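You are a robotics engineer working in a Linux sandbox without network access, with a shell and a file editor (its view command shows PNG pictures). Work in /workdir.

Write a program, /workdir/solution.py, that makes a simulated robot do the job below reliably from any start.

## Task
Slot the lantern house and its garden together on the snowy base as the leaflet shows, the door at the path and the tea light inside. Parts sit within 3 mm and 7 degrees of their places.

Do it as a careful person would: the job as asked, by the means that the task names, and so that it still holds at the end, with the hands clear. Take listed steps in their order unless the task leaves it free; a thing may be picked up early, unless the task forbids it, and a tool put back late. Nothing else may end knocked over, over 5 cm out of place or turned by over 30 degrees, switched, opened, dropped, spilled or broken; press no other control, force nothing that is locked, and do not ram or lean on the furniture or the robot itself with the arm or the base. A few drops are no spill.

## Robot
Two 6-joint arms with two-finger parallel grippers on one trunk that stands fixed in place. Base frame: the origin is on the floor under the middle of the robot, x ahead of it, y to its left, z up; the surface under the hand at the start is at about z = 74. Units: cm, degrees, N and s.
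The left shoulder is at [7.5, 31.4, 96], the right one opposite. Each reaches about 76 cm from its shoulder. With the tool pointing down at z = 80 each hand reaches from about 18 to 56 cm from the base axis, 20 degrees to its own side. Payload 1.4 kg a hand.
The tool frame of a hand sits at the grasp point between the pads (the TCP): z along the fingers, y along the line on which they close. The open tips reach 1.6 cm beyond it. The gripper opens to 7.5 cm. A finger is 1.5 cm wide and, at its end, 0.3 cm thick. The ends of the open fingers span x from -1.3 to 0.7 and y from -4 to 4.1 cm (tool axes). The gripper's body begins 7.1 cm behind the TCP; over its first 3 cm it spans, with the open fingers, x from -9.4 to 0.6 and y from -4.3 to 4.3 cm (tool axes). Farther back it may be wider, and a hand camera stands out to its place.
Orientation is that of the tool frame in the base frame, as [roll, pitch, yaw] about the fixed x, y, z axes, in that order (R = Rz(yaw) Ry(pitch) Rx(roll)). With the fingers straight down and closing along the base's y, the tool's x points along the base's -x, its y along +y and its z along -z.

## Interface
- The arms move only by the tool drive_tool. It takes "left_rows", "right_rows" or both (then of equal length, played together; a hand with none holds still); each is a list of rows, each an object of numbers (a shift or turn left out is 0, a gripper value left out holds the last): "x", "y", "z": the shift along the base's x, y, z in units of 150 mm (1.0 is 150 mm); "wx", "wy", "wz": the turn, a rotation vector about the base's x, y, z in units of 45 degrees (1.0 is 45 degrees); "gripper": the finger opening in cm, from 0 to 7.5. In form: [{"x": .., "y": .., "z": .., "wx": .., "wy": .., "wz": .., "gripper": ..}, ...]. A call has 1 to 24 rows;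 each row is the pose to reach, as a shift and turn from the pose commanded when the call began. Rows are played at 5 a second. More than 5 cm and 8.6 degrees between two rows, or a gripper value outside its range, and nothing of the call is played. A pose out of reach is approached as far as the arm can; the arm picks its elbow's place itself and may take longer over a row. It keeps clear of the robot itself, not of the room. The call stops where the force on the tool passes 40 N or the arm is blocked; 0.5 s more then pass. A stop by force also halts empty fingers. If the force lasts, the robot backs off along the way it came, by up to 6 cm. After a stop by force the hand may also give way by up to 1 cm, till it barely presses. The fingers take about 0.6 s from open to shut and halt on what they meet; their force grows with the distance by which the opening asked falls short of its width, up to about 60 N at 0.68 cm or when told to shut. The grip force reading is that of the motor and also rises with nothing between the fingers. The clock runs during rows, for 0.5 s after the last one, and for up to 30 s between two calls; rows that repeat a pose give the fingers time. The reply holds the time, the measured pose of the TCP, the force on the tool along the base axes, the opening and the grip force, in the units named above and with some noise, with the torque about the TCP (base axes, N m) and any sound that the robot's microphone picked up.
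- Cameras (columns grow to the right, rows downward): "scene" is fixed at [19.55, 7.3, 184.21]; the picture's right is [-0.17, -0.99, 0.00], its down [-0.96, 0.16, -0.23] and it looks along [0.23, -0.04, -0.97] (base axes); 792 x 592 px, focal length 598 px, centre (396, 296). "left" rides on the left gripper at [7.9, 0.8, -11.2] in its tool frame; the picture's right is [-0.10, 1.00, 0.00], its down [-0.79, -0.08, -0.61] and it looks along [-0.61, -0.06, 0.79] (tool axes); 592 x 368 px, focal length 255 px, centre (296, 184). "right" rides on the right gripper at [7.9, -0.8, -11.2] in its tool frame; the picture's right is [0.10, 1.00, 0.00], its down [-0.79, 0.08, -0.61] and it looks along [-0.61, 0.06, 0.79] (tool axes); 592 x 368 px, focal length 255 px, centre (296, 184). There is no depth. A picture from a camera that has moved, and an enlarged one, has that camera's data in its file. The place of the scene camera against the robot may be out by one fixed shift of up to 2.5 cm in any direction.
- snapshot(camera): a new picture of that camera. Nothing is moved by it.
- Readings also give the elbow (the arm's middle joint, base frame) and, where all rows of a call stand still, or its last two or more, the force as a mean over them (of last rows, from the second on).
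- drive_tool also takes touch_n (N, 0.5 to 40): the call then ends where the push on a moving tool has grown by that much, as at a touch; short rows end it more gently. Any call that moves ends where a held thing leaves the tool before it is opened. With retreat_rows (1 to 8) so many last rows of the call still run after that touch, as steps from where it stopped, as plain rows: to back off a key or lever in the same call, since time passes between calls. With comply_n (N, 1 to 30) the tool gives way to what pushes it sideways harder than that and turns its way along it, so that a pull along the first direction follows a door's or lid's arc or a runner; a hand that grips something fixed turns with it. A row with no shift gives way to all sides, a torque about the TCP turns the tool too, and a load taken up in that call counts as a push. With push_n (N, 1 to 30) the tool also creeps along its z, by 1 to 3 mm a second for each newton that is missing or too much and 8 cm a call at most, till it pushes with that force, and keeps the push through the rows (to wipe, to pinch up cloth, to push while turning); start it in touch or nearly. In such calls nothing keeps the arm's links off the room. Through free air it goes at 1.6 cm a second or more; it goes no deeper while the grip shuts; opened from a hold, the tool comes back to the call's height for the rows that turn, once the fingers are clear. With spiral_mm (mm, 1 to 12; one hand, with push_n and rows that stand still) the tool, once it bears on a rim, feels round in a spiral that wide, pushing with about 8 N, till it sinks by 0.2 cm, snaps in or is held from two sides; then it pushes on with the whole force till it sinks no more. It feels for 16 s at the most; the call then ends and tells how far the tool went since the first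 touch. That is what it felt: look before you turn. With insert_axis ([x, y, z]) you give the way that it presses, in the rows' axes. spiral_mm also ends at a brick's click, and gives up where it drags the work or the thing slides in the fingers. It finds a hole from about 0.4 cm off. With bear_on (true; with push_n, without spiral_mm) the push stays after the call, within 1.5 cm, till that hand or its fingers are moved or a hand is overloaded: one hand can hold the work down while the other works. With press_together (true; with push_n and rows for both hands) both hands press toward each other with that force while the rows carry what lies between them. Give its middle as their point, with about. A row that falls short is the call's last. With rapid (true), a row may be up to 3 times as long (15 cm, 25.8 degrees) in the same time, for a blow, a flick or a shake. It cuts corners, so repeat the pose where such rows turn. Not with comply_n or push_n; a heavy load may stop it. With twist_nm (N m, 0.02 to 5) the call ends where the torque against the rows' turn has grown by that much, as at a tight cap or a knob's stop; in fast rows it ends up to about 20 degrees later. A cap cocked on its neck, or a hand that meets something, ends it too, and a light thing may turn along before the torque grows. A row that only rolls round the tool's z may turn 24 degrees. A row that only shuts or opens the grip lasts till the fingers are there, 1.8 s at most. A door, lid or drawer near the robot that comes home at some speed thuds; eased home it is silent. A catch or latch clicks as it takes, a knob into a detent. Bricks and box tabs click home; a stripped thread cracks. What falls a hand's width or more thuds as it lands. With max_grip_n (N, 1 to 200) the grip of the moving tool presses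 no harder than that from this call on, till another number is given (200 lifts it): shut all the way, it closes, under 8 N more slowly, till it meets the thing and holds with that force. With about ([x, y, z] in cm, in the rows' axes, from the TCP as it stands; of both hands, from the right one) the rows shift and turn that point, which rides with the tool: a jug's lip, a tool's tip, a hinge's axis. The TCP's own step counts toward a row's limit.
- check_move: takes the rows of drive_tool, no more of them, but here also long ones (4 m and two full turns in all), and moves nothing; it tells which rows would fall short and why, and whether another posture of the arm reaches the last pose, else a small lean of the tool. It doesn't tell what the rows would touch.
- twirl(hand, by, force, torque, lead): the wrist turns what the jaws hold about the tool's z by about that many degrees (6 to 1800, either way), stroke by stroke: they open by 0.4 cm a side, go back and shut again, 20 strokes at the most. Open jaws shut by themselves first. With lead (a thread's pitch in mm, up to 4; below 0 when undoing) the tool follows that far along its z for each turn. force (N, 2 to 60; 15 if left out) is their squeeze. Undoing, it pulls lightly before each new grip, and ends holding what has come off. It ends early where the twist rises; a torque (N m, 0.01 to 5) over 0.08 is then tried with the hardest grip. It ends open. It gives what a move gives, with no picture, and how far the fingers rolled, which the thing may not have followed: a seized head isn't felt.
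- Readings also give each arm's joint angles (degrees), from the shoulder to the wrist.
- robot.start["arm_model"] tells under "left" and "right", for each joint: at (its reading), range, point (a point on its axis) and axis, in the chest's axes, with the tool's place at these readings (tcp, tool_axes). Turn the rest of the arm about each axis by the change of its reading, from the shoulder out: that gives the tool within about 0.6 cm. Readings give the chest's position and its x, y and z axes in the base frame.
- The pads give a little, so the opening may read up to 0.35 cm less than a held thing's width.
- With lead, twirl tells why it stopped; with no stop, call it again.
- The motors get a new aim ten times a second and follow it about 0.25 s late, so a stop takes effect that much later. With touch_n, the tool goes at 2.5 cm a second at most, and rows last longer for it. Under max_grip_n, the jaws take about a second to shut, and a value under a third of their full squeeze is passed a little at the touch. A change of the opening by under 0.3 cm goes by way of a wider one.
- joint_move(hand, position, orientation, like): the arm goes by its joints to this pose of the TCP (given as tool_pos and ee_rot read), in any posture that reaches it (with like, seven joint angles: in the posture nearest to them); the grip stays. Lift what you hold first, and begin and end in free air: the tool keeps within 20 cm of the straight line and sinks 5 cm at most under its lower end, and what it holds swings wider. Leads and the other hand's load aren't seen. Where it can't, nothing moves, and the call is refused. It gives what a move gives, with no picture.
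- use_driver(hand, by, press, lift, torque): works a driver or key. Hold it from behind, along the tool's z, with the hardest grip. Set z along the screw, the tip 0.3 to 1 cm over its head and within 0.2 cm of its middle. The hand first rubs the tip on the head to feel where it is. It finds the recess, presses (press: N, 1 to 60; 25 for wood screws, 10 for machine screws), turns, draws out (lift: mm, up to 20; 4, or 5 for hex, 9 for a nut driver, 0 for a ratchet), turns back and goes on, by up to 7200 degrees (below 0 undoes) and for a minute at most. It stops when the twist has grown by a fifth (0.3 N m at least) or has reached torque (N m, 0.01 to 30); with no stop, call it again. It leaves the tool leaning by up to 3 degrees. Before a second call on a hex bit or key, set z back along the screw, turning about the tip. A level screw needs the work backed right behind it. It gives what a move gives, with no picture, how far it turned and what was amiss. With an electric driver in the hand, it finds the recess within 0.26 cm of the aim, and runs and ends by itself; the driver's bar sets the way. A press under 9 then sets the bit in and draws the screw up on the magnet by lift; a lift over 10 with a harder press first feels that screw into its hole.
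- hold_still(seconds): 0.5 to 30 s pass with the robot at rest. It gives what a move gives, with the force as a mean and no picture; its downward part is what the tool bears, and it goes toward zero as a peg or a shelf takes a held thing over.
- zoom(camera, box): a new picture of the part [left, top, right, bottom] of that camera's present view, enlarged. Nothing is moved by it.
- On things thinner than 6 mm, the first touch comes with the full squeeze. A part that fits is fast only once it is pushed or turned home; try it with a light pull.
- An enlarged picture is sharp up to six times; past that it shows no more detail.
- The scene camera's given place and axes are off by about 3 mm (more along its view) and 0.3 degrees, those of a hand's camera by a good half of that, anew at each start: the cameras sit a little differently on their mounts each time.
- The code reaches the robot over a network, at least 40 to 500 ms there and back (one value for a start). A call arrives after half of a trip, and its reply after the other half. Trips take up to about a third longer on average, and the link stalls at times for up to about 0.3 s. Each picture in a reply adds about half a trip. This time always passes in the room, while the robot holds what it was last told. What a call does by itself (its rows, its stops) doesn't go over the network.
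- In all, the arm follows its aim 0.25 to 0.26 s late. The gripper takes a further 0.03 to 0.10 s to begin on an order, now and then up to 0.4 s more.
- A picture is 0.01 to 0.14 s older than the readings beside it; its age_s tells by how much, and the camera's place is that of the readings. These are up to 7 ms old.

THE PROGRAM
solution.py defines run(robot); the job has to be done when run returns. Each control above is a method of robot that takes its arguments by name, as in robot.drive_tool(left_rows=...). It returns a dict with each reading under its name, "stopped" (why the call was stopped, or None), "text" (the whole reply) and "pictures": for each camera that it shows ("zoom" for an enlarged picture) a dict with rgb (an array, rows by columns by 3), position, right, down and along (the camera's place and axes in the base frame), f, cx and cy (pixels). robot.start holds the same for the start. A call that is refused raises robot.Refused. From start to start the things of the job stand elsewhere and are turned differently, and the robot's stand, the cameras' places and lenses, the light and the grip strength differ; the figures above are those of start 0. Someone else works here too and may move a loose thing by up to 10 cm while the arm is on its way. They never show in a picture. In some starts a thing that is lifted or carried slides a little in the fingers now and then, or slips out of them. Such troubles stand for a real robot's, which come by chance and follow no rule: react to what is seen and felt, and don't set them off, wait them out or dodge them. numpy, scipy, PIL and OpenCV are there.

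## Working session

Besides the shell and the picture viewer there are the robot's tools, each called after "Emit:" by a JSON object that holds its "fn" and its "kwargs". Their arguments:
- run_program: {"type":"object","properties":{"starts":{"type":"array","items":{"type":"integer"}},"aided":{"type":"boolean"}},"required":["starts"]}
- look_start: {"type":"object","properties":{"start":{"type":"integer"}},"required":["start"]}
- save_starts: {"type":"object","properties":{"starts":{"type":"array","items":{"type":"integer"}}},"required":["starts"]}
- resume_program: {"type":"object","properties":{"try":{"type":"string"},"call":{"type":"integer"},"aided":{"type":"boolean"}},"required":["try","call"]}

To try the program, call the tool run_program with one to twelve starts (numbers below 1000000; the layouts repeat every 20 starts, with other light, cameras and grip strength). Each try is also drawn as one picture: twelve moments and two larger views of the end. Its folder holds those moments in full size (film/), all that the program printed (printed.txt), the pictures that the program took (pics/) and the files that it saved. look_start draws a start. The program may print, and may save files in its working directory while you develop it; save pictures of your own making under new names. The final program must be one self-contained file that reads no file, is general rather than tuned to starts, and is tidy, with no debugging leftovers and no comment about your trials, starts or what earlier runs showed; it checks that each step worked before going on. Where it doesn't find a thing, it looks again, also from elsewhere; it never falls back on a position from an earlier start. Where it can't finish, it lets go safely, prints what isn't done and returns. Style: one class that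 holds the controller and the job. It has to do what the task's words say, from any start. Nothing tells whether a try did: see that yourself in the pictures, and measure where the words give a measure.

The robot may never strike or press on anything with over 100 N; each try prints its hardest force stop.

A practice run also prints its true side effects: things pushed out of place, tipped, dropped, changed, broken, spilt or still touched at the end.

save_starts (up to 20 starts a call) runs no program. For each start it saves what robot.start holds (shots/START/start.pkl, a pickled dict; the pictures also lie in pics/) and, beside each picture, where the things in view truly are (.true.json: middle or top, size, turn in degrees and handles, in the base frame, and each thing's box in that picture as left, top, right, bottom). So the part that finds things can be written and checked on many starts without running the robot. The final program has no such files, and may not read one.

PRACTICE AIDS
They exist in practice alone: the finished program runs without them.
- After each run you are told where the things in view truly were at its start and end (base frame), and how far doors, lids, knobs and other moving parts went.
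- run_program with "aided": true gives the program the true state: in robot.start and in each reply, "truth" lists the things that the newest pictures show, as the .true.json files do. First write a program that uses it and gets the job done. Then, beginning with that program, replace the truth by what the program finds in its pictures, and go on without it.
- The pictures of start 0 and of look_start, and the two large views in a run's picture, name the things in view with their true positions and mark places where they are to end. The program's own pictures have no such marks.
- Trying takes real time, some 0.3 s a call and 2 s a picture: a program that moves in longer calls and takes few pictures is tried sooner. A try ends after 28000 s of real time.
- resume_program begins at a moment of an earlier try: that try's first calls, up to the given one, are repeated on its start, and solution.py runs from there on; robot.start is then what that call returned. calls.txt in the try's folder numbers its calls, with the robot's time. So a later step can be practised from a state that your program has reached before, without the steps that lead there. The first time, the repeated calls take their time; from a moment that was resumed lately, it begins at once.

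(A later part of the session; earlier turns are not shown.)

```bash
python3 - <<'E'
s=open('/workdir/src/d_job.py').read()
s=s.replace("STEPS = [","ROOF_SEAT = shift(0, RING_Y, 9.2 - ROOF_INSIDE)\nSTEPS = [").replace("step('roof', shift(0, RING_Y, 9.2 - ROOF_INSIDE),","step('roof', ROOF_SEAT,")
open('/workdir/src/d_job.py','w').write(s)
s=open('/workdir/src/b_models.py').read()
s=s.replace("\n\ndef board_shape","RACK_POINTS = np.vstack([apply(planar(x, y, 0, yaw), [(u, v, 0) for u, v in rectangle(-size / 2, size / 2, -0.7, 0.7)])\n                         for x, y, yaw, size in RACKS.values()])\n\n\ndef board_shape",1)
open('/workdir/src/b_models.py','w').write(s)
s=open('/workdir/src/a_geometry.py').read()
s=s.replace("import ConvexHull","import ConvexHull, KDTree").replace("norm = np.linalg.norm\n","norm = np.linalg.norm\nAROUND = np.r_[np.eye(3), -np.eye(3)]\n")
open('/workdir/src/a_geometry.py','w').write(s)
s=open('/workdir/src/e_control.py').read()
s=s.replace("reach * np.r_[np.eye(3), -np.eye(3)]","reach * AROUND").replace("FITS, MISFITS,","FUMBLES = [(0, 0), (0, 0), (0, 0.12), (0, -0.12), (0.12, 0), (-0.12, 0)]\nFITS, MISFITS,")
open('/workdir/src/e_control.py','w').write(s)
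s=open('/workdir/dev/hooks.py').read()
a=s.index("_reg=Builder.register"); b=s.index("_rec=recognise")
s=s[:a]+'''_look=Builder.look; VIEWS=[]
patch('picture',lambda s,r,t,*a:VIEWS.__setitem__(slice(None),[r])); patch('close_up',lambda s,r,t,*a:VIEWS.append(r))
def look(self,arm,loose,points=None):
    t=time.time(); p=arm.tool.pose.copy(); before=[world(i) for i in loose]
    if SAVE: pre=pickle.dumps(({k:v for k,v in vars(self).items() if k not in('robot','reply')},arm.hand,[i.name for i in loose],points))
    r=_look(self,arm,loose,points)
    log('  look',arm.hand,r is not None,to_vector(inv(p)@arm.tool.pose),'board %.2f/%d'%(self.board.share,self.board.amount))
    for i,w in zip(loose,before):
        if i.amount>5: log('      ',i.name,'%.2f/%d'%(i.share,i.amount),to_vector(inv(w)@world(i)),versus(i))
    if SAVE:
        import gzip; pickle.dump((pre,{k:v for k,v in self.reply.items() if k!='pictures'},arm.read,[dict(f=v.f,cx=v.centre[0],cy=v.centre[1],rgb=cv2.imencode('.png',v.rgb.astype(np.uint8))[1]) for v in VIEWS],dict(TRUTH),BOARD),gzip.open('l%03d.pk'%TAP.n,'wb',1))
    return r
Builder.look=look
'''+s[b:]
s=s.replace("    if SAVE: state(B,views,'rec_'+item.name)\n","")
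s=s.replace("; dump(B,views,'rec_'+item.name,[item])","")
s=s.replace("patch('fit_camera'","_tw=compare_twin\ndef compare_twin(view,things,item):\n    _tw(view,things,item); log('  twin',item.name,'lead %.0f %.2f/%d'%(item.lead,item.share,item.amount),versus(item))\npatch('fit_camera'")
s=s.replace("if extra or rep['stopped']: log('   !',rep['stopped'],extra)","if extra: log('   !',' | '.join(extra).replace('; the commanded pose is now the measured one','')[:150])")
open('/workdir/dev/hooks.py','w').write(s)
E
cat > dev/run_steps.py <<'E'
def final(b):
    out=[]
    B0=TRUTH.get('snowy base')
    if not B0: return
    P=planar(*B0[0]['centre'][:2],77.1,B0[0]['yaw'])
    for st in STEPS:
        it=b.parts[st.name]; n=st.name.replace('first ','').replace('second ',''); L=TRUTH.get(KEY.get(n,n),[])
        seat=(ROOF_SEAT if st.on=='roof' else np.eye(4))@st.seats[0]; c=apply(seat,[(it.shape.low+it.shape.high)/2])[0]
        if not L: out.append(st.name+' ?'); continue
        Q=apply(inv(P),[t['centre'] for t in L])-c; i=norm(Q,axis=1).argmin()
        log('FINAL',st.name,Q[i],'yaw %.0f tilt %s'%(wrap(L[i]['yaw']-B0[0]['yaw']-yaw_of(seat)),L[i]['tilt']))
def run(robot):
    b=begin(robot)
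    try:
        b.build()
        for arm in b.arms: b.park(arm)
        print('BUILT')
    except Exception: log(traceback.format_exc()); print('EXC')
    final(b)
E
dev/make.sh dev/run_steps.py; cat > /tmp/plan_all.py <<'E'
import sys; sys.path.insert(0,'/workdir')
from dev.sim import *
import time
for i in map(int,sys.argv[1:]):
    b=setup(i); t=time.time(); out=[]
    for k in range(5):
        sl=b.plan_slide()
        if sl is None: break
        if sl.blocking:
            c,h,w=b.plan_halt(sl.blocking[0],keep_clear=apply(sl.path,b.base.shape.skin).reshape(-1,3)); out.append('aside %s %.0f'%(sl.blocking[0].name,c))
            if w: sl.blocking[0].pose=w.goal
        else: b.base.pose=sl.path[-1]; out.append('slide %s (%d %d %d)'%(sl.arm.hand[0],*b.base.pose[:2,3].round(),round(yaw_of(b.base.pose))))
    for st in STEPS:
        it=b.parts[st.name]
        if not it.known: out.append('?'); it.known=True; w=None
        else:
            w=b.plan_step(st)
            if not it.flat and (w is None or w.cost>8):
                c,h,d=b.plan_halt(it,st)
                if d and (w is None or c<w.cost): out.append('[%s%.0f]'%(d.arm.hand[0],d.cost)); it.pose=d.goal; w=b.plan_step(st)
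            out.append('%s%.1f'%(w.arm.hand[0],w.cost) if w else 'NONE')
        it.parent=b.parts[st.on]; it.pose=st.seats[0]
    print(i,*out,'%.0fs'%(time.time()-t),flush=True)
E
(python3 /tmp/plan_all.py 0 1 2 3 4 5 6 7 8 9 > /tmp/p1 2>&1 &  python3 /tmp/plan_all.py 10 11 12 13 14 15 16 17 18 19 > /tmp/p2 2>&1; wait); cat /tmp/p1 /tmp/p2
```

```text
0 slide l (-7 -4 150) NONE l0.6 l0.7 r1.3 r1.0 l2.5 [r8] l0.8 l1.7 l1.0 r3.8 r3.9 l0.9 l0.9 7s
1 slide r (-7 -2 150) l3.3 l0.7 l0.7 r0.8 r0.8 r1.0 l1.3 l1.6 l1.1 r2.2 r2.3 l0.8 l0.7 3s
2 slide l (-7 -2 105) l1.9 l0.8 l0.6 r0.7 r0.9 r4.7 NONE l0.7 l1.1 r2.0 r2.8 l0.9 l0.7 38s
3 l2.0 NONE l0.9 l0.8 l1.1 r2.4 l1.7 l1.5 l0.7 r3.5 NONE l0.6 l0.5 1s
4 slide l (-9 0 120) l2.7 l0.6 l0.6 r0.9 r1.0 r1.4 l1.2 l0.8 l1.0 r2.2 r4.3 l0.8 l0.8 3s
5 slide l (-9 0 120) l4.3 l0.7 l0.6 r0.9 r1.0 [r2] r1.6 r2.0 l0.8 l1.0 r2.3 r4.2 l0.9 l0.9 4s
6 l2.1 l0.8 l0.6 l0.9 l1.4 [r1] l1.6 [l3] l1.6 l1.2 l0.7 r3.7 NONE l0.7 l0.6 5s
7 slide l (-7 0 90) l2.0 l0.8 l0.6 l0.8 l0.8 r4.4 r1.1 l0.6 l0.8 r2.1 l3.5 l0.6 l0.6 3s
8 l3.5 l0.6 l0.7 l0.8 l1.0 l5.4 l1.3 l0.7 l0.7 l3.9 l2.4 l0.6 l0.6 2s
9 aside chimney 1 slide l (-9 0 120) l3.1 l0.7 l0.7 r1.2 r1.5 r5.3 l0.8 l1.7 l1.1 r3.3 r4.8 l1.7 l1.5 6s
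10 l2.0 l0.9 l0.6 l0.7 l0.9 r1.6 [r2] l0.8 l1.4 l0.6 r2.7 l3.4 l0.6 l0.5 3s
11 l1.9 l0.8 l0.6 l0.8 l0.9 r1.0 r1.1 l0.7 l1.1 r4.3 r2.2 l0.6 l0.5 2s
12 l2.0 l0.9 l0.7 r0.9 r0.8 r0.8 NONE l1.6 l1.0 r2.4 r2.4 l0.7 l0.6 14s
13 slide r (-7 0 135) l3.0 l0.7 l0.7 r0.9 r1.0 r1.4 l2.1 l1.9 l1.0 r2.5 r3.4 l1.1 l1.2 4s
14 slide l (-7 0 150) l2.8 l0.7 l0.6 r0.8 r0.8 r2.7 NONE l1.6 l1.1 r2.2 r2.3 l0.9 l0.7 18s
15 slide l (-5 -2 -75) l1.9 l0.9 l0.7 l0.9 r1.0 r1.1 l0.9 l1.1 l0.7 r4.2 r2.2 l0.6 l0.5 4s
16 slide l (-7 -4 150) l2.2 l0.7 l0.7 r0.9 r0.8 r1.2 l2.6 l1.4 l1.1 r2.3 r2.4 l0.7 l0.7 4s
17 slide l (-7 -2 75) slide l (-7 0 150) l3.0 l0.7 l0.7 r2.3 r1.6 [r2] l3.3 NONE l1.8 l1.1 r4.7 r4.8 l4.6 l1.9 10s
18 slide l (-5 0 -45) l2.5 l0.7 l0.8 r1.5 r1.6 r5.0 l1.1 l1.0 NONE r3.8 r3.5 l1.1 l0.8 4s
19 slide l (-1 -6 0) l1.8 NONE l0.8 l0.8 l1.2 r0.8 l0.8 l1.1 l0.8 r2.1 r3.1 l0.7 l0.6 2s
```

```bash
cd /workdir; ls; ls src dev runs; wc -l src/*.py; cat dev/make.sh
```

```text
dev
mont.py
pics
runs
shots
show_truth.py
solution.py
src
src_old
src_v1
start0
dev:
__pycache__
base0.py
brief.sh
col.py
err7.py
err7b.py
fing.py
fing2.py
fing3.py
hooks.py
make.sh
off.py
outl.py
outl2.py
ov.py
pv.py
reg7.py
reg_007_start15.pkl
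reg_007_start22.pkl
reg_007_start44.pkl
reg_007_start7.pkl
run_steps.py
run_survey.py
sim.py
step7.py
tall.py
tall2.py
tri.py
troof.py
tune.py
vis.py

runs:
002_start0
003_start16
004_start16
005_start16
006_start16
007_start15
007_start22
007_start44
007_start7
008_start0
008_start12
008_start3
008_start7
009_start0
009_start12
009_start14
009_start2
009_start3
009_start7
010_start10
010_start8

src:
a_geometry.py
b_models.py
c_vision.py
d_job.py
e_control.py
f_handling.py
  153 src/a_geometry.py
  251 src/b_models.py
  401 src/c_vision.py
   98 src/d_job.py
  389 src/e_control.py
  310 src/f_handling.py
 1602 total
#!/bin/bash
cd /workdir; cat src/a_geometry.py src/b_models.py src/c_vision.py src/d_job.py src/e_control.py $(ls src/f_*.py 2>/dev/null) dev/hooks.py $1 > solution.py; python3 -m pyflakes solution.py 2>/dev/null | head; python3 -c "import ast;ast.parse(open('solution.py').read())"
```

```bash
cd /workdir; cat src/a_geometry.py src/b_models.py
```

```text
"""Builds the lantern house on its snowy base, step by step as the leaflet shows.

Every part has a solid model. The models are fitted to the edges in the pictures, which gives the
places of the parts and the true place of each hand; each grasp and insertion is aimed by that.
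Units: cm and degrees. Poses are 4 x 4 matrices.
"""
from types import SimpleNamespace as Record

import cv2
import numpy as np
from scipy import ndimage
from scipy.linalg import block_diag
from scipy.optimize import least_squares
from scipy.spatial import ConvexHull, KDTree
from scipy.spatial.transform import Rotation

# ---------------------------------------------------------------------------------------- poses

norm = np.linalg.norm
AROUND = np.r_[np.eye(3), -np.eye(3)]


def inv(pose):
    back = np.swapaxes(pose, -1, -2).copy()
    back[..., :3, 3] = -np.einsum('...ij,...j->...i', back[..., :3, :3], pose[..., :3, 3])
    back[..., 3, :3] = 0
    return back


def shift(x=0.0, y=0.0, z=0.0):
    pose = np.zeros(np.broadcast(x, y, z).shape + (4, 4)) + np.eye(4)
    pose[..., 0, 3], pose[..., 1, 3], pose[..., 2, 3] = x, y, z
    return pose


def turn(axis, degrees):
    i, j = {'x': (1, 2), 'y': (2, 0), 'z': (0, 1)}[axis]
    cos, sin = np.cos(np.radians(degrees)), np.sin(np.radians(degrees))
    pose = np.zeros(np.shape(degrees) + (4, 4)) + np.eye(4)
    pose[..., i, i], pose[..., i, j], pose[..., j, i], pose[..., j, j] = cos, -sin, sin, cos
    return pose


def planar(x, y, z, yaw):
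    return shift(x, y, z) @ turn('z', yaw)


def raised(pose, height):
    return shift(z=height) @ pose


def from_vector(vector):
    """The pose of a shift and a rotation vector."""
    vector = np.asarray(vector, float)
    pose = shift(vector[..., 0], vector[..., 1], vector[..., 2])
    pose[..., :3, :3] = Rotation.from_rotvec(vector[..., 3:], degrees=True).as_matrix()
    return pose


def to_vector(pose):
    rotation = Rotation.from_matrix(pose[..., :3, :3]).as_rotvec(degrees=True)
    return np.concatenate([pose[..., :3, 3], rotation], -1)


def tidy(pose):
    return from_vector(to_vector(pose))


def apply(pose, points):
    return np.asarray(points, float) @ np.swapaxes(pose[..., :3, :3], -1, -2) + pose[..., None, :3, 3]


def yaw_of(pose):
    return np.degrees(np.arctan2(pose[..., 1, 0], pose[..., 0, 0]))


def tilt_of(pose):
    return np.degrees(np.arccos(np.clip(pose[..., 2, 2], -1, 1)))


def wrap(degrees):
    return (degrees + 180) % 360 - 180


def apart(a, b):
    """Distance and angle between two poses."""
    vector = to_vector(inv(a) @ b)
    return norm(vector[..., :3], axis=-1), norm(vector[..., 3:], axis=-1)


def between(start, goal, shares):
    """Poses at these shares of the straight way."""
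    vector = to_vector(inv(start) @ goal)
    return start @ from_vector(np.outer(shares, vector))


def row_shares(start, goal, step, degrees):
    distance, angle = apart(start, goal)
    count = int(max(1, np.ceil(distance / step), np.ceil(angle / degrees)))
    return np.arange(1, count + 1) / count


# ------------------------------------------------------------------------------------- the arms

SIDE = {'left': 1, 'right': -1}
SHOULDER_X, SHOULDER_Y, SHOULDER_Z, SHOULDER_OUT = 6.0, 30.0, 96.0, 2.0
UPPER_ARM, FOREARM, WRIST, STRAIGHT_ELBOW = 26.4, 25.225, 7.4, 13.78
ARM_REACH = 45.0
WRIST_TO_TCP = shift(4.4, 0, 16.63)
FINGERTIP = 1.6
FINGERS_DOWN = turn('y', 180)
JOINT_LOW = np.array([-100, -40, 21, -60, 25, -118])
JOINT_HIGH = np.array([100, 110, 160, 88, 155, 118])


def forward(hand, joints):
    """Tool pose for joint angles (any leading shape)."""
    side = SIDE[hand]
    swing, shoulder, elbow, pitch, lean, roll = np.moveaxis(np.asarray(joints, float), -1, 0)
    return (shift(SHOULDER_X, side * SHOULDER_Y, SHOULDER_Z) @ turn('z', -side * swing) @ shift(SHOULDER_OUT)
            @ turn('y', shoulder) @ shift(z=UPPER_ARM) @ turn('y', elbow - STRAIGHT_ELBOW) @ shift(z=FOREARM)
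            @ turn('y', pitch + STRAIGHT_ELBOW - 180) @ shift(z=-WRIST) @ turn('x', side * (lean - 90))
            @ turn('z', side * roll) @ FINGERS_DOWN @ WRIST_TO_TCP)


def inverse(hand, pose):
    """Joint angles for tool poses; the elbow comes out straight where the arm is too short."""
    side = SIDE[hand]
    wrist = pose @ inv(WRIST_TO_TCP) @ FINGERS_DOWN
    x, y, z = np.moveaxis(wrist[..., :3, 3] - [SHOULDER_X, side * SHOULDER_Y, SHOULDER_Z], -1, 0)
    swing = np.degrees(np.arctan2(y, x))
    local = turn('z', -swing) @ wrist
    out = np.arctan2(-local[..., 0, 2], local[..., 2, 2])
    lean = np.degrees(np.arcsin(np.clip(-local[..., 1, 2], -1, 1)))
    roll = np.degrees(np.arctan2(local[..., 1, 0], local[..., 1, 1]))
    reach, rise = np.hypot(x, y) - SHOULDER_OUT - WRIST * np.sin(out), z + WRIST * np.cos(out)
    cos = (reach ** 2 + rise ** 2 - UPPER_ARM ** 2 - FOREARM ** 2) / (2 * UPPER_ARM * FOREARM)
    bend = np.arccos(np.clip(cos, -1, 1))
    shoulder = 90 - np.degrees(np.arctan2(rise, reach)
                               + np.arctan2(FOREARM * np.sin(bend), UPPER_ARM + FOREARM * np.cos(bend)))
    elbow = STRAIGHT_ELBOW + np.degrees(bend)
    return np.stack([-side * swing, shoulder, elbow, 180 - np.degrees(out) - shoulder - elbow,
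                     90 + side * lean, side * roll], -1)


def joint_margin(joints):
    return np.minimum(joints - JOINT_LOW, JOINT_HIGH - joints).min(-1)


def hand_pose(x, y, z, heading=0.0, tilt=0.0):
    """A tool pose whose camera looks along the heading, with the fingers tilted that way."""
    return planar(x, y, z, heading) @ turn('y', -tilt) @ FINGERS_DOWN


# ----------------------------------------------------------------------------- models of things

# The world's origin is the middle of the board's top, with y along its length, to the robot's left.
BOARD_OVER_FLOOR, TABLE_Z, BOARD_HALF, BASE_HEIGHT, PLY = 74.9, -0.9, (14.95, 30.95), 2.2, 0.3
OAK, TEAL, GRID, WHITE = (207, 180, 142), (50, 97, 97), (85, 130, 128), (235, 229, 220)
SLOT, STONE, CREAM, WOOD = (70, 55, 40), (175, 165, 150), (232, 216, 170), (205, 168, 120)
RED, GREEN, BEIGE, BROWN = (155, 56, 48), (54, 90, 52), (190, 176, 142), (130, 90, 70)
TAN, BLACK, FLAME = (145, 106, 72), (50, 50, 50), (240, 160, 50)


def solid(points, colour, rim=None, decal=False):
    """A convex piece; the faces that don't look along y have the rim's colour."""
    points = np.asarray(points, float)
    hull = ConvexHull(points)
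    _, first, face = np.unique(hull.equations.round(4) + 0.0, axis=0, return_index=True, return_inverse=True)
    planes, face = hull.equations[first], face.ravel()
    edges = [np.delete(hull.simplices[i], k) for i, row in enumerate(hull.neighbors)
             for k, j in enumerate(row) if i < j and face[i] != face[j]]
    colours = np.where(abs(planes[:, 1:2]) > 0.99, colour, rim or colour)
    return Record(points=points[hull.vertices], planes=planes, edges=points[np.array(edges)],
                  colours=colours, decal=decal)


def prism(outline, axis, low, high, colour, rim=None, decal=False):
    points = [np.insert(np.asarray(outline, float), axis, level, axis=1) for level in (low, high)]
    return solid(np.vstack(points), colour, rim, decal)


def rectangle(left, right, low, high):
    return [(left, low), (right, low), (right, high), (left, high)]


def ellipse(x, y, rx, ry, count=16):
    angles = (np.arange(count) + 0.5) * 2 * np.pi / count
    grow = 2 / (1 + np.cos(np.pi / count))
    return np.c_[x + grow * rx * np.cos(angles), y + grow * ry * np.sin(angles)]


def mirrored(outline):
    return [(-x, z) for x, z in outline]


def symmetric(outline):
    return list(outline) + mirrored(outline)


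def ply(outline, colour, rim=WOOD):
    return prism(outline, 1, -PLY / 2, PLY / 2, colour, rim)


def ply_pair(outline, colour):
    return [ply(outline, colour), ply(mirrored(outline), colour)]


def tab(half, colour, rim=WOOD):
    return ply(symmetric([(half - 0.2, 0), (half, 0.25), (half, 1)]), colour, rim)


def printed(outline, colour):
    """A mark on both faces of a plate."""
    return prism(outline, 1, -PLY / 2 - 0.005, PLY / 2 + 0.005, colour, decal=True)


def paint(outline, colour):
    return prism(outline, 2, -0.01, 0.003, colour, decal=True)


def shape(solids, spacing=0.6):
    """Pieces put together, with points along their edges for clearance checks."""
    edges = np.vstack([s.edges for s in solids])
    bodies = [s for s in solids if not s.decal]
    skin = np.vstack([np.linspace(a, b, int(norm(b - a) / spacing) + 2) for s in bodies for a, b in s.edges])
    skin = skin[np.unique(np.floor(skin / (spacing / 2)), axis=0, return_index=True)[1]]

    def packed(pieces):
        return np.vstack([s.planes for s in pieces]), np.cumsum([0] + [len(s.planes) for s in pieces[:-1]])

    corners = np.vstack([s.points for s in solids])
    return Record(edges=edges, drawn=packed(solids), body=packed(bodies), skin=skin,
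                  colours=np.vstack([s.colours for s in solids]), low=corners.min(0), high=corners.max(0),
                  corners=corners[ConvexHull(corners).vertices])


def wall_shape(door):
    if door:
        marks = [np.vstack([ellipse(0, 4, 0.87, 0.87), rectangle(-0.87, 0.87, 1.13, 4)])]
        marks += [rectangle(x - 0.845, x + 0.845, 3.43, 5.37) for x in (-2.1, 2.1)]
    else:
        marks = [rectangle(x - 0.845, x + 0.845, 3, 4.94) for x in (-1.9, 0, 1.9)]
    return shape([tab(2.4, RED), ply(rectangle(-4.8, 4.8, 1, 3.75), RED),
                  ply(symmetric([(3.42, 3.75), (3.42, 6.2), (3.22, 6.6)]), RED)]
                 + ply_pair([(3.78, 3.75), (4.8, 3.75), (4.8, 6.6), (3.98, 6.6), (3.78, 6.2)], RED)
                 + [printed(mark, WHITE) for mark in marks])


def gable_shape():
    return shape([ply(symmetric([(4, 2.8), (4, 5.2), (0, 9.2)]), BEIGE),
                  ply(symmetric([(2.42, 0), (2.62, 0.4), (2.62, 2.8)]), BEIGE)]
                 + ply_pair([(3.18, 0), (4, 0), (4, 2.8), (2.98, 2.8), (2.98, 0.4)], BEIGE)
                 + [printed(rectangle(-0.82, 0.82, 2, 3.9), RED)])


def tabbed_tree_shape():
    return shape([tab(1.2, GREEN), ply(symmetric([(2.4, 1), (2.4, 1.3), (1.4, 3.4)]), GREEN),
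                  ply(symmetric([(1.9, 3.4), (1.5, 4.35)]), GREEN)]
                 + ply_pair([(0.18, 4.35), (1.5, 4.35), (0.97, 5.6), (0.18, 5.6)], GREEN)
                 + ply_pair([(0.18, 5.6), (1.4, 5.6), (0.67, 7.8), (0.38, 7.8), (0.18, 7.4)], GREEN))


def pointed_tree_shape():
    return shape(ply_pair([(0.38, 0), (2.4, 0), (2.4, 0.3), (1.4, 2.4), (0.18, 2.4), (0.18, 0.4)], GREEN)
                 + ply_pair([(0.18, 2.4), (1.9, 2.4), (1.48, 3.4), (0.18, 3.4)], GREEN)
                 + [ply(symmetric([(1.48, 3.4), (0.97, 4.6)]), GREEN), ply(symmetric([(1.4, 4.6), (0.67, 6.8)]), GREEN),
                    ply(symmetric([(0.67, 6.8), (0, 8.2)]), WHITE)])


def fence_shape():
    picket = np.array(symmetric([(0.34, 1), (0.34, 3.45), (0, 3.9)]))
    return shape([tab(2.2, TAN), ply(rectangle(-3.34, 3.34, 1, 1.35), TAN), ply(rectangle(-3.34, 3.34, 2.6, 3), TAN)]
                 + [ply(picket + (x, 0), TAN) for x in np.linspace(-3, 3, 6)])


def snowman_shape():
    return shape([tab(0.9, WHITE), ply(ellipse(0, 2.05, 1.5, 1.5, 20), WHITE), ply(ellipse(0, 4.15, 1.05, 1.05), WHITE),
                  ply(rectangle(-0.95, 0.95, 5, 5.25), BLACK), ply(rectangle(-0.6, 0.6, 5.25, 6.4), BLACK),
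                  printed(symmetric([(0.75, 3.15), (0.7, 3.52)]), RED)])


def light_shape():
    flame = [(x, y, z) for x, y in ellipse(0, 0, 0.36, 0.36, 8) for z in (2.3, 2.65)] + [(0, 0, 3.45), (0, 0, 1.6)]
    return shape([prism(ellipse(0, 0, 1.8, 1.8, 24), 2, 0, 1.6, WHITE), solid(flame, FLAME)])


ROOF_INSIDE, ROOF_RIDGE, CHIMNEY_X = 4.6, 5.0, 2.0


def roof_shape():
    """Its origin lies on the table when it stands on its eaves; x runs along the ridge."""
    solids = []
    for s in (1, -1):
        def snow(corners, s=s):
            points = [(np.clip(x, -4.7, 4.7), s * y, ROOF_RIDGE - y + rise) for x, y in corners for rise in (-0.01, 0.005)]
            return solid(points, WHITE, decal=True)

        solids.append(prism([(0, ROOF_INSIDE), (0, ROOF_RIDGE), (s * 4.72, 0.28), (s * 4.52, 0.08)], 0, -4.7, 4.7, BROWN))
        solids.append(snow(rectangle(-4.7, 4.7, 0, 1.49)))
        solids += [snow(np.array(symmetric([(0.68, 1.49), (0.12, 2.22)])) + (x, 0)) for x in np.linspace(-4.7, 4.7, 7)]
        solids += [prism([(0, ROOF_INSIDE), (s * 2.18, 2.42), (s * 1.7, 1.94), (0, 3.64)], 0, x - 0.12, x + 0.12, WHITE)
                   for x in (-4.12, 4.12)]
    for x, radius in [(x, 0.51) for x in np.linspace(-3.64, 0.44, 5)] + [(3.73, 0.67)]:
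        top = [(x + radius * np.cos(a), 6.85 - radius + radius * np.sin(a)) for a in np.linspace(0, np.pi, 6)]
        solids.append(ply([(x - radius, 4.8), (x + radius, 4.8)] + top, WHITE, WHITE))
    return shape(solids)


def chimney_shape():
    legs = [prism([(s * 1.2, 0), (s * 1.2, 3.7), (0, 3.7), (0, 1.2)], 0, -1, 1, RED) for s in (1, -1)]
    return shape(legs + [prism(rectangle(-1.1, 1.1, -1.3, 1.3), 2, 3.7, 4, WHITE)])


RING_Y = 2.5
SLOTS = {'door wall': (0, -0.3, 4.88), 'window wall': (0, 5.3, 4.88), 'left': (-8.3, 3.5, 2.48),
         'right': (8.3, -1.2, 2.48), 'snowman': (3, -5.6, 1.88), 'fence': (-5.2, -5.8, 4.48)}


def base_shape():
    """Its origin lies in the middle of its top; the path leads toward -y."""
    outer, inner = ellipse(0, RING_Y, 2.15, 2.15, 20), ellipse(0, RING_Y, 1.88, 1.88, 20)
    stones = [(0, -1.7), (-0.4, -3.1), (0.1, -4.5), (-0.3, -5.9), (0.1, -7.2)]
    return shape([prism(rectangle(-11, 11, -8, 8), 2, -BASE_HEIGHT, 0, WHITE)]
                 + [paint(rectangle(x - size / 2, x + size / 2, y - 0.32, y + 0.32), SLOT) for x, y, size in SLOTS.values()]
                 + [paint(ellipse(x, y, 0.64, 0.47, 10), STONE) for x, y in stones]
                 + [prism([outer[i - 1], outer[i], inner[i], inner[i - 1]], 2, 0, 0.5, CREAM) for i in range(20)], 1.0)


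# Where each flat part stands on the board (x, y, yaw), and the length of its rack.
RACKS = {'door wall': (-12, 21.5, -90, 4.8), 'window wall': (-6.5, 21.5, -90, 4.8),
         'first gable': (-9, -16.5, 0, 4.0), 'second gable': (-9, -21.7, 0, 4.0),
         'first tabbed half': (-1, 17.5, -90, 2.4), 'second tabbed half': (-1, 26, -90, 2.4),
         'first pointed half': (-2.5, -27.2, 0, 4.4), 'second pointed half': (-11, -27.2, 0, 4.4),
         'snowman': (5, 17, -90, 1.8), 'fence': (5, 25.5, -90, 4.4)}
RACK_POINTS = np.vstack([apply(planar(x, y, 0, yaw), [(u, v, 0) for u, v in rectangle(-size / 2, size / 2, -0.7, 0.7)])
                         for x, y, yaw, size in RACKS.values()])


def board_shape():
    x, y = BOARD_HALF
    solids = [prism(rectangle(-x, x, -y, y), 2, low, high, colour)
              for low, high, colour in ((-0.1, 0, TEAL), (TABLE_Z, -0.1, TAN))]
    solids += [paint(rectangle(x - 0.05, x + 0.05, -30, 30), GRID) for x in range(-10, 11, 5)]
    solids += [paint(rectangle(-14, 14, y - 0.05, y + 0.05), GRID) for y in range(-25, 26, 5)]
    for x, y, yaw, length in RACKS.values():
        for s in (1, -1):
            outline = [(u, s * v, 0) for u, v in rectangle(-length / 2, length / 2, 0.2, 0.68)]
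            solids.append(prism(apply(planar(x, y, 0, yaw), outline)[:, :2], 2, 0, 0.8, WOOD))
    return shape(solids, 5.0)


def leaflet_shape():
    """Its origin lies in the middle of its foot; it leans toward +x."""
    return shape([prism([(0, 0.2), (18.9, 26.5), (19.2, 26.3), (0.3, 0)], 1, -21, 21, WHITE)], 3.0)


def finger_shape(side):
    """In the tool's axes, with the pad's tip at y = 0."""
    levels = [(1.6, -0.58, 0, 0.24), (1.45, -0.73, 0.02, 0.31), (-1.05, -3.17, 0.13, 0.76), (-4.0, -5.38, 0.23, 2.0),
              (-6.3, -9.0, 0.3, 2.4)]
    rings = [[(x, side * y, z) for x in (0.6, back) for y in (inner, outer)] for z, back, inner, outer in levels]
    return shape([solid(a + b, BLACK) for a, b in zip(rings, rings[1:])])


def hand_shape():
    """The gripper's body, the wrist, and the camera on its bracket, in the tool's axes."""
    return shape([prism(rectangle(-9.5, 0.7, -4.4, 4.4), 2, -10.1, -6.6, BLACK),
                  prism(ellipse(-4.4, 0, 3.2, 3.2, 8), 2, -16, -10.1, BLACK),
                  prism(ellipse(-4.4, 0, 4.6, 4.6, 8), 2, -24, -16, BLACK),
                  prism(rectangle(-1.5, 9, -1.5, 1.5), 2, -15.5, -12.8, BLACK),
                  prism(rectangle(6.2, 10.2, -2.5, 2.5), 2, -14, -10, BLACK)], 1.5)


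def trunk_shape():
    """The robot's cross-beam and column, with room to spare."""
    return shape([prism(rectangle(-5, 18, -46, 46), 2, 70, 88, BLACK)]
                 + [prism(ellipse(SHOULDER_X, s * SHOULDER_Y, 8, 8, 8), 2, 88, 104, BLACK) for s in (1, -1)], 4.0)


def ground(points):
    return np.where((abs(points[..., :2]) < BOARD_HALF).all(-1), 0, TABLE_Z)


def distance_to(model, points, limit=3.0):
    """The least distance of each set of points from a shape; above the limit it is only a lower bound."""
    distance = np.maximum(model.low - points, points - model.high).max(-1)
    near = distance < limit
    if near.any():
        planes, starts = model.body
        beyond = planes[:, :3].astype(np.float32) @ points[near].T.astype(np.float32) + planes[:, 3:].astype(np.float32)
        distance[near] = np.maximum(distance[near], np.maximum.reduceat(beyond, starts).min(0))
    return distance.min(-1)


def clearance(model, poses, other, other_pose):
    """The gap between a shape at each of the poses and another shape, up to 3 cm."""
    relative, gap = inv(other_pose) @ poses, np.full(len(poses), 3.0)
    corners = apply(relative, model.corners)
    near = np.flatnonzero(np.maximum(other.low - corners.max(1), corners.min(1) - other.high).max(1) < 3)
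    for some in np.array_split(near, len(near) // 50 + 1) if len(near) else ():
        gap[some] = np.minimum(distance_to(other, apply(relative[some], model.skin)),
                               distance_to(model, apply(inv(relative[some]), other.skin)))
    return np.minimum(gap, 3.0)
```

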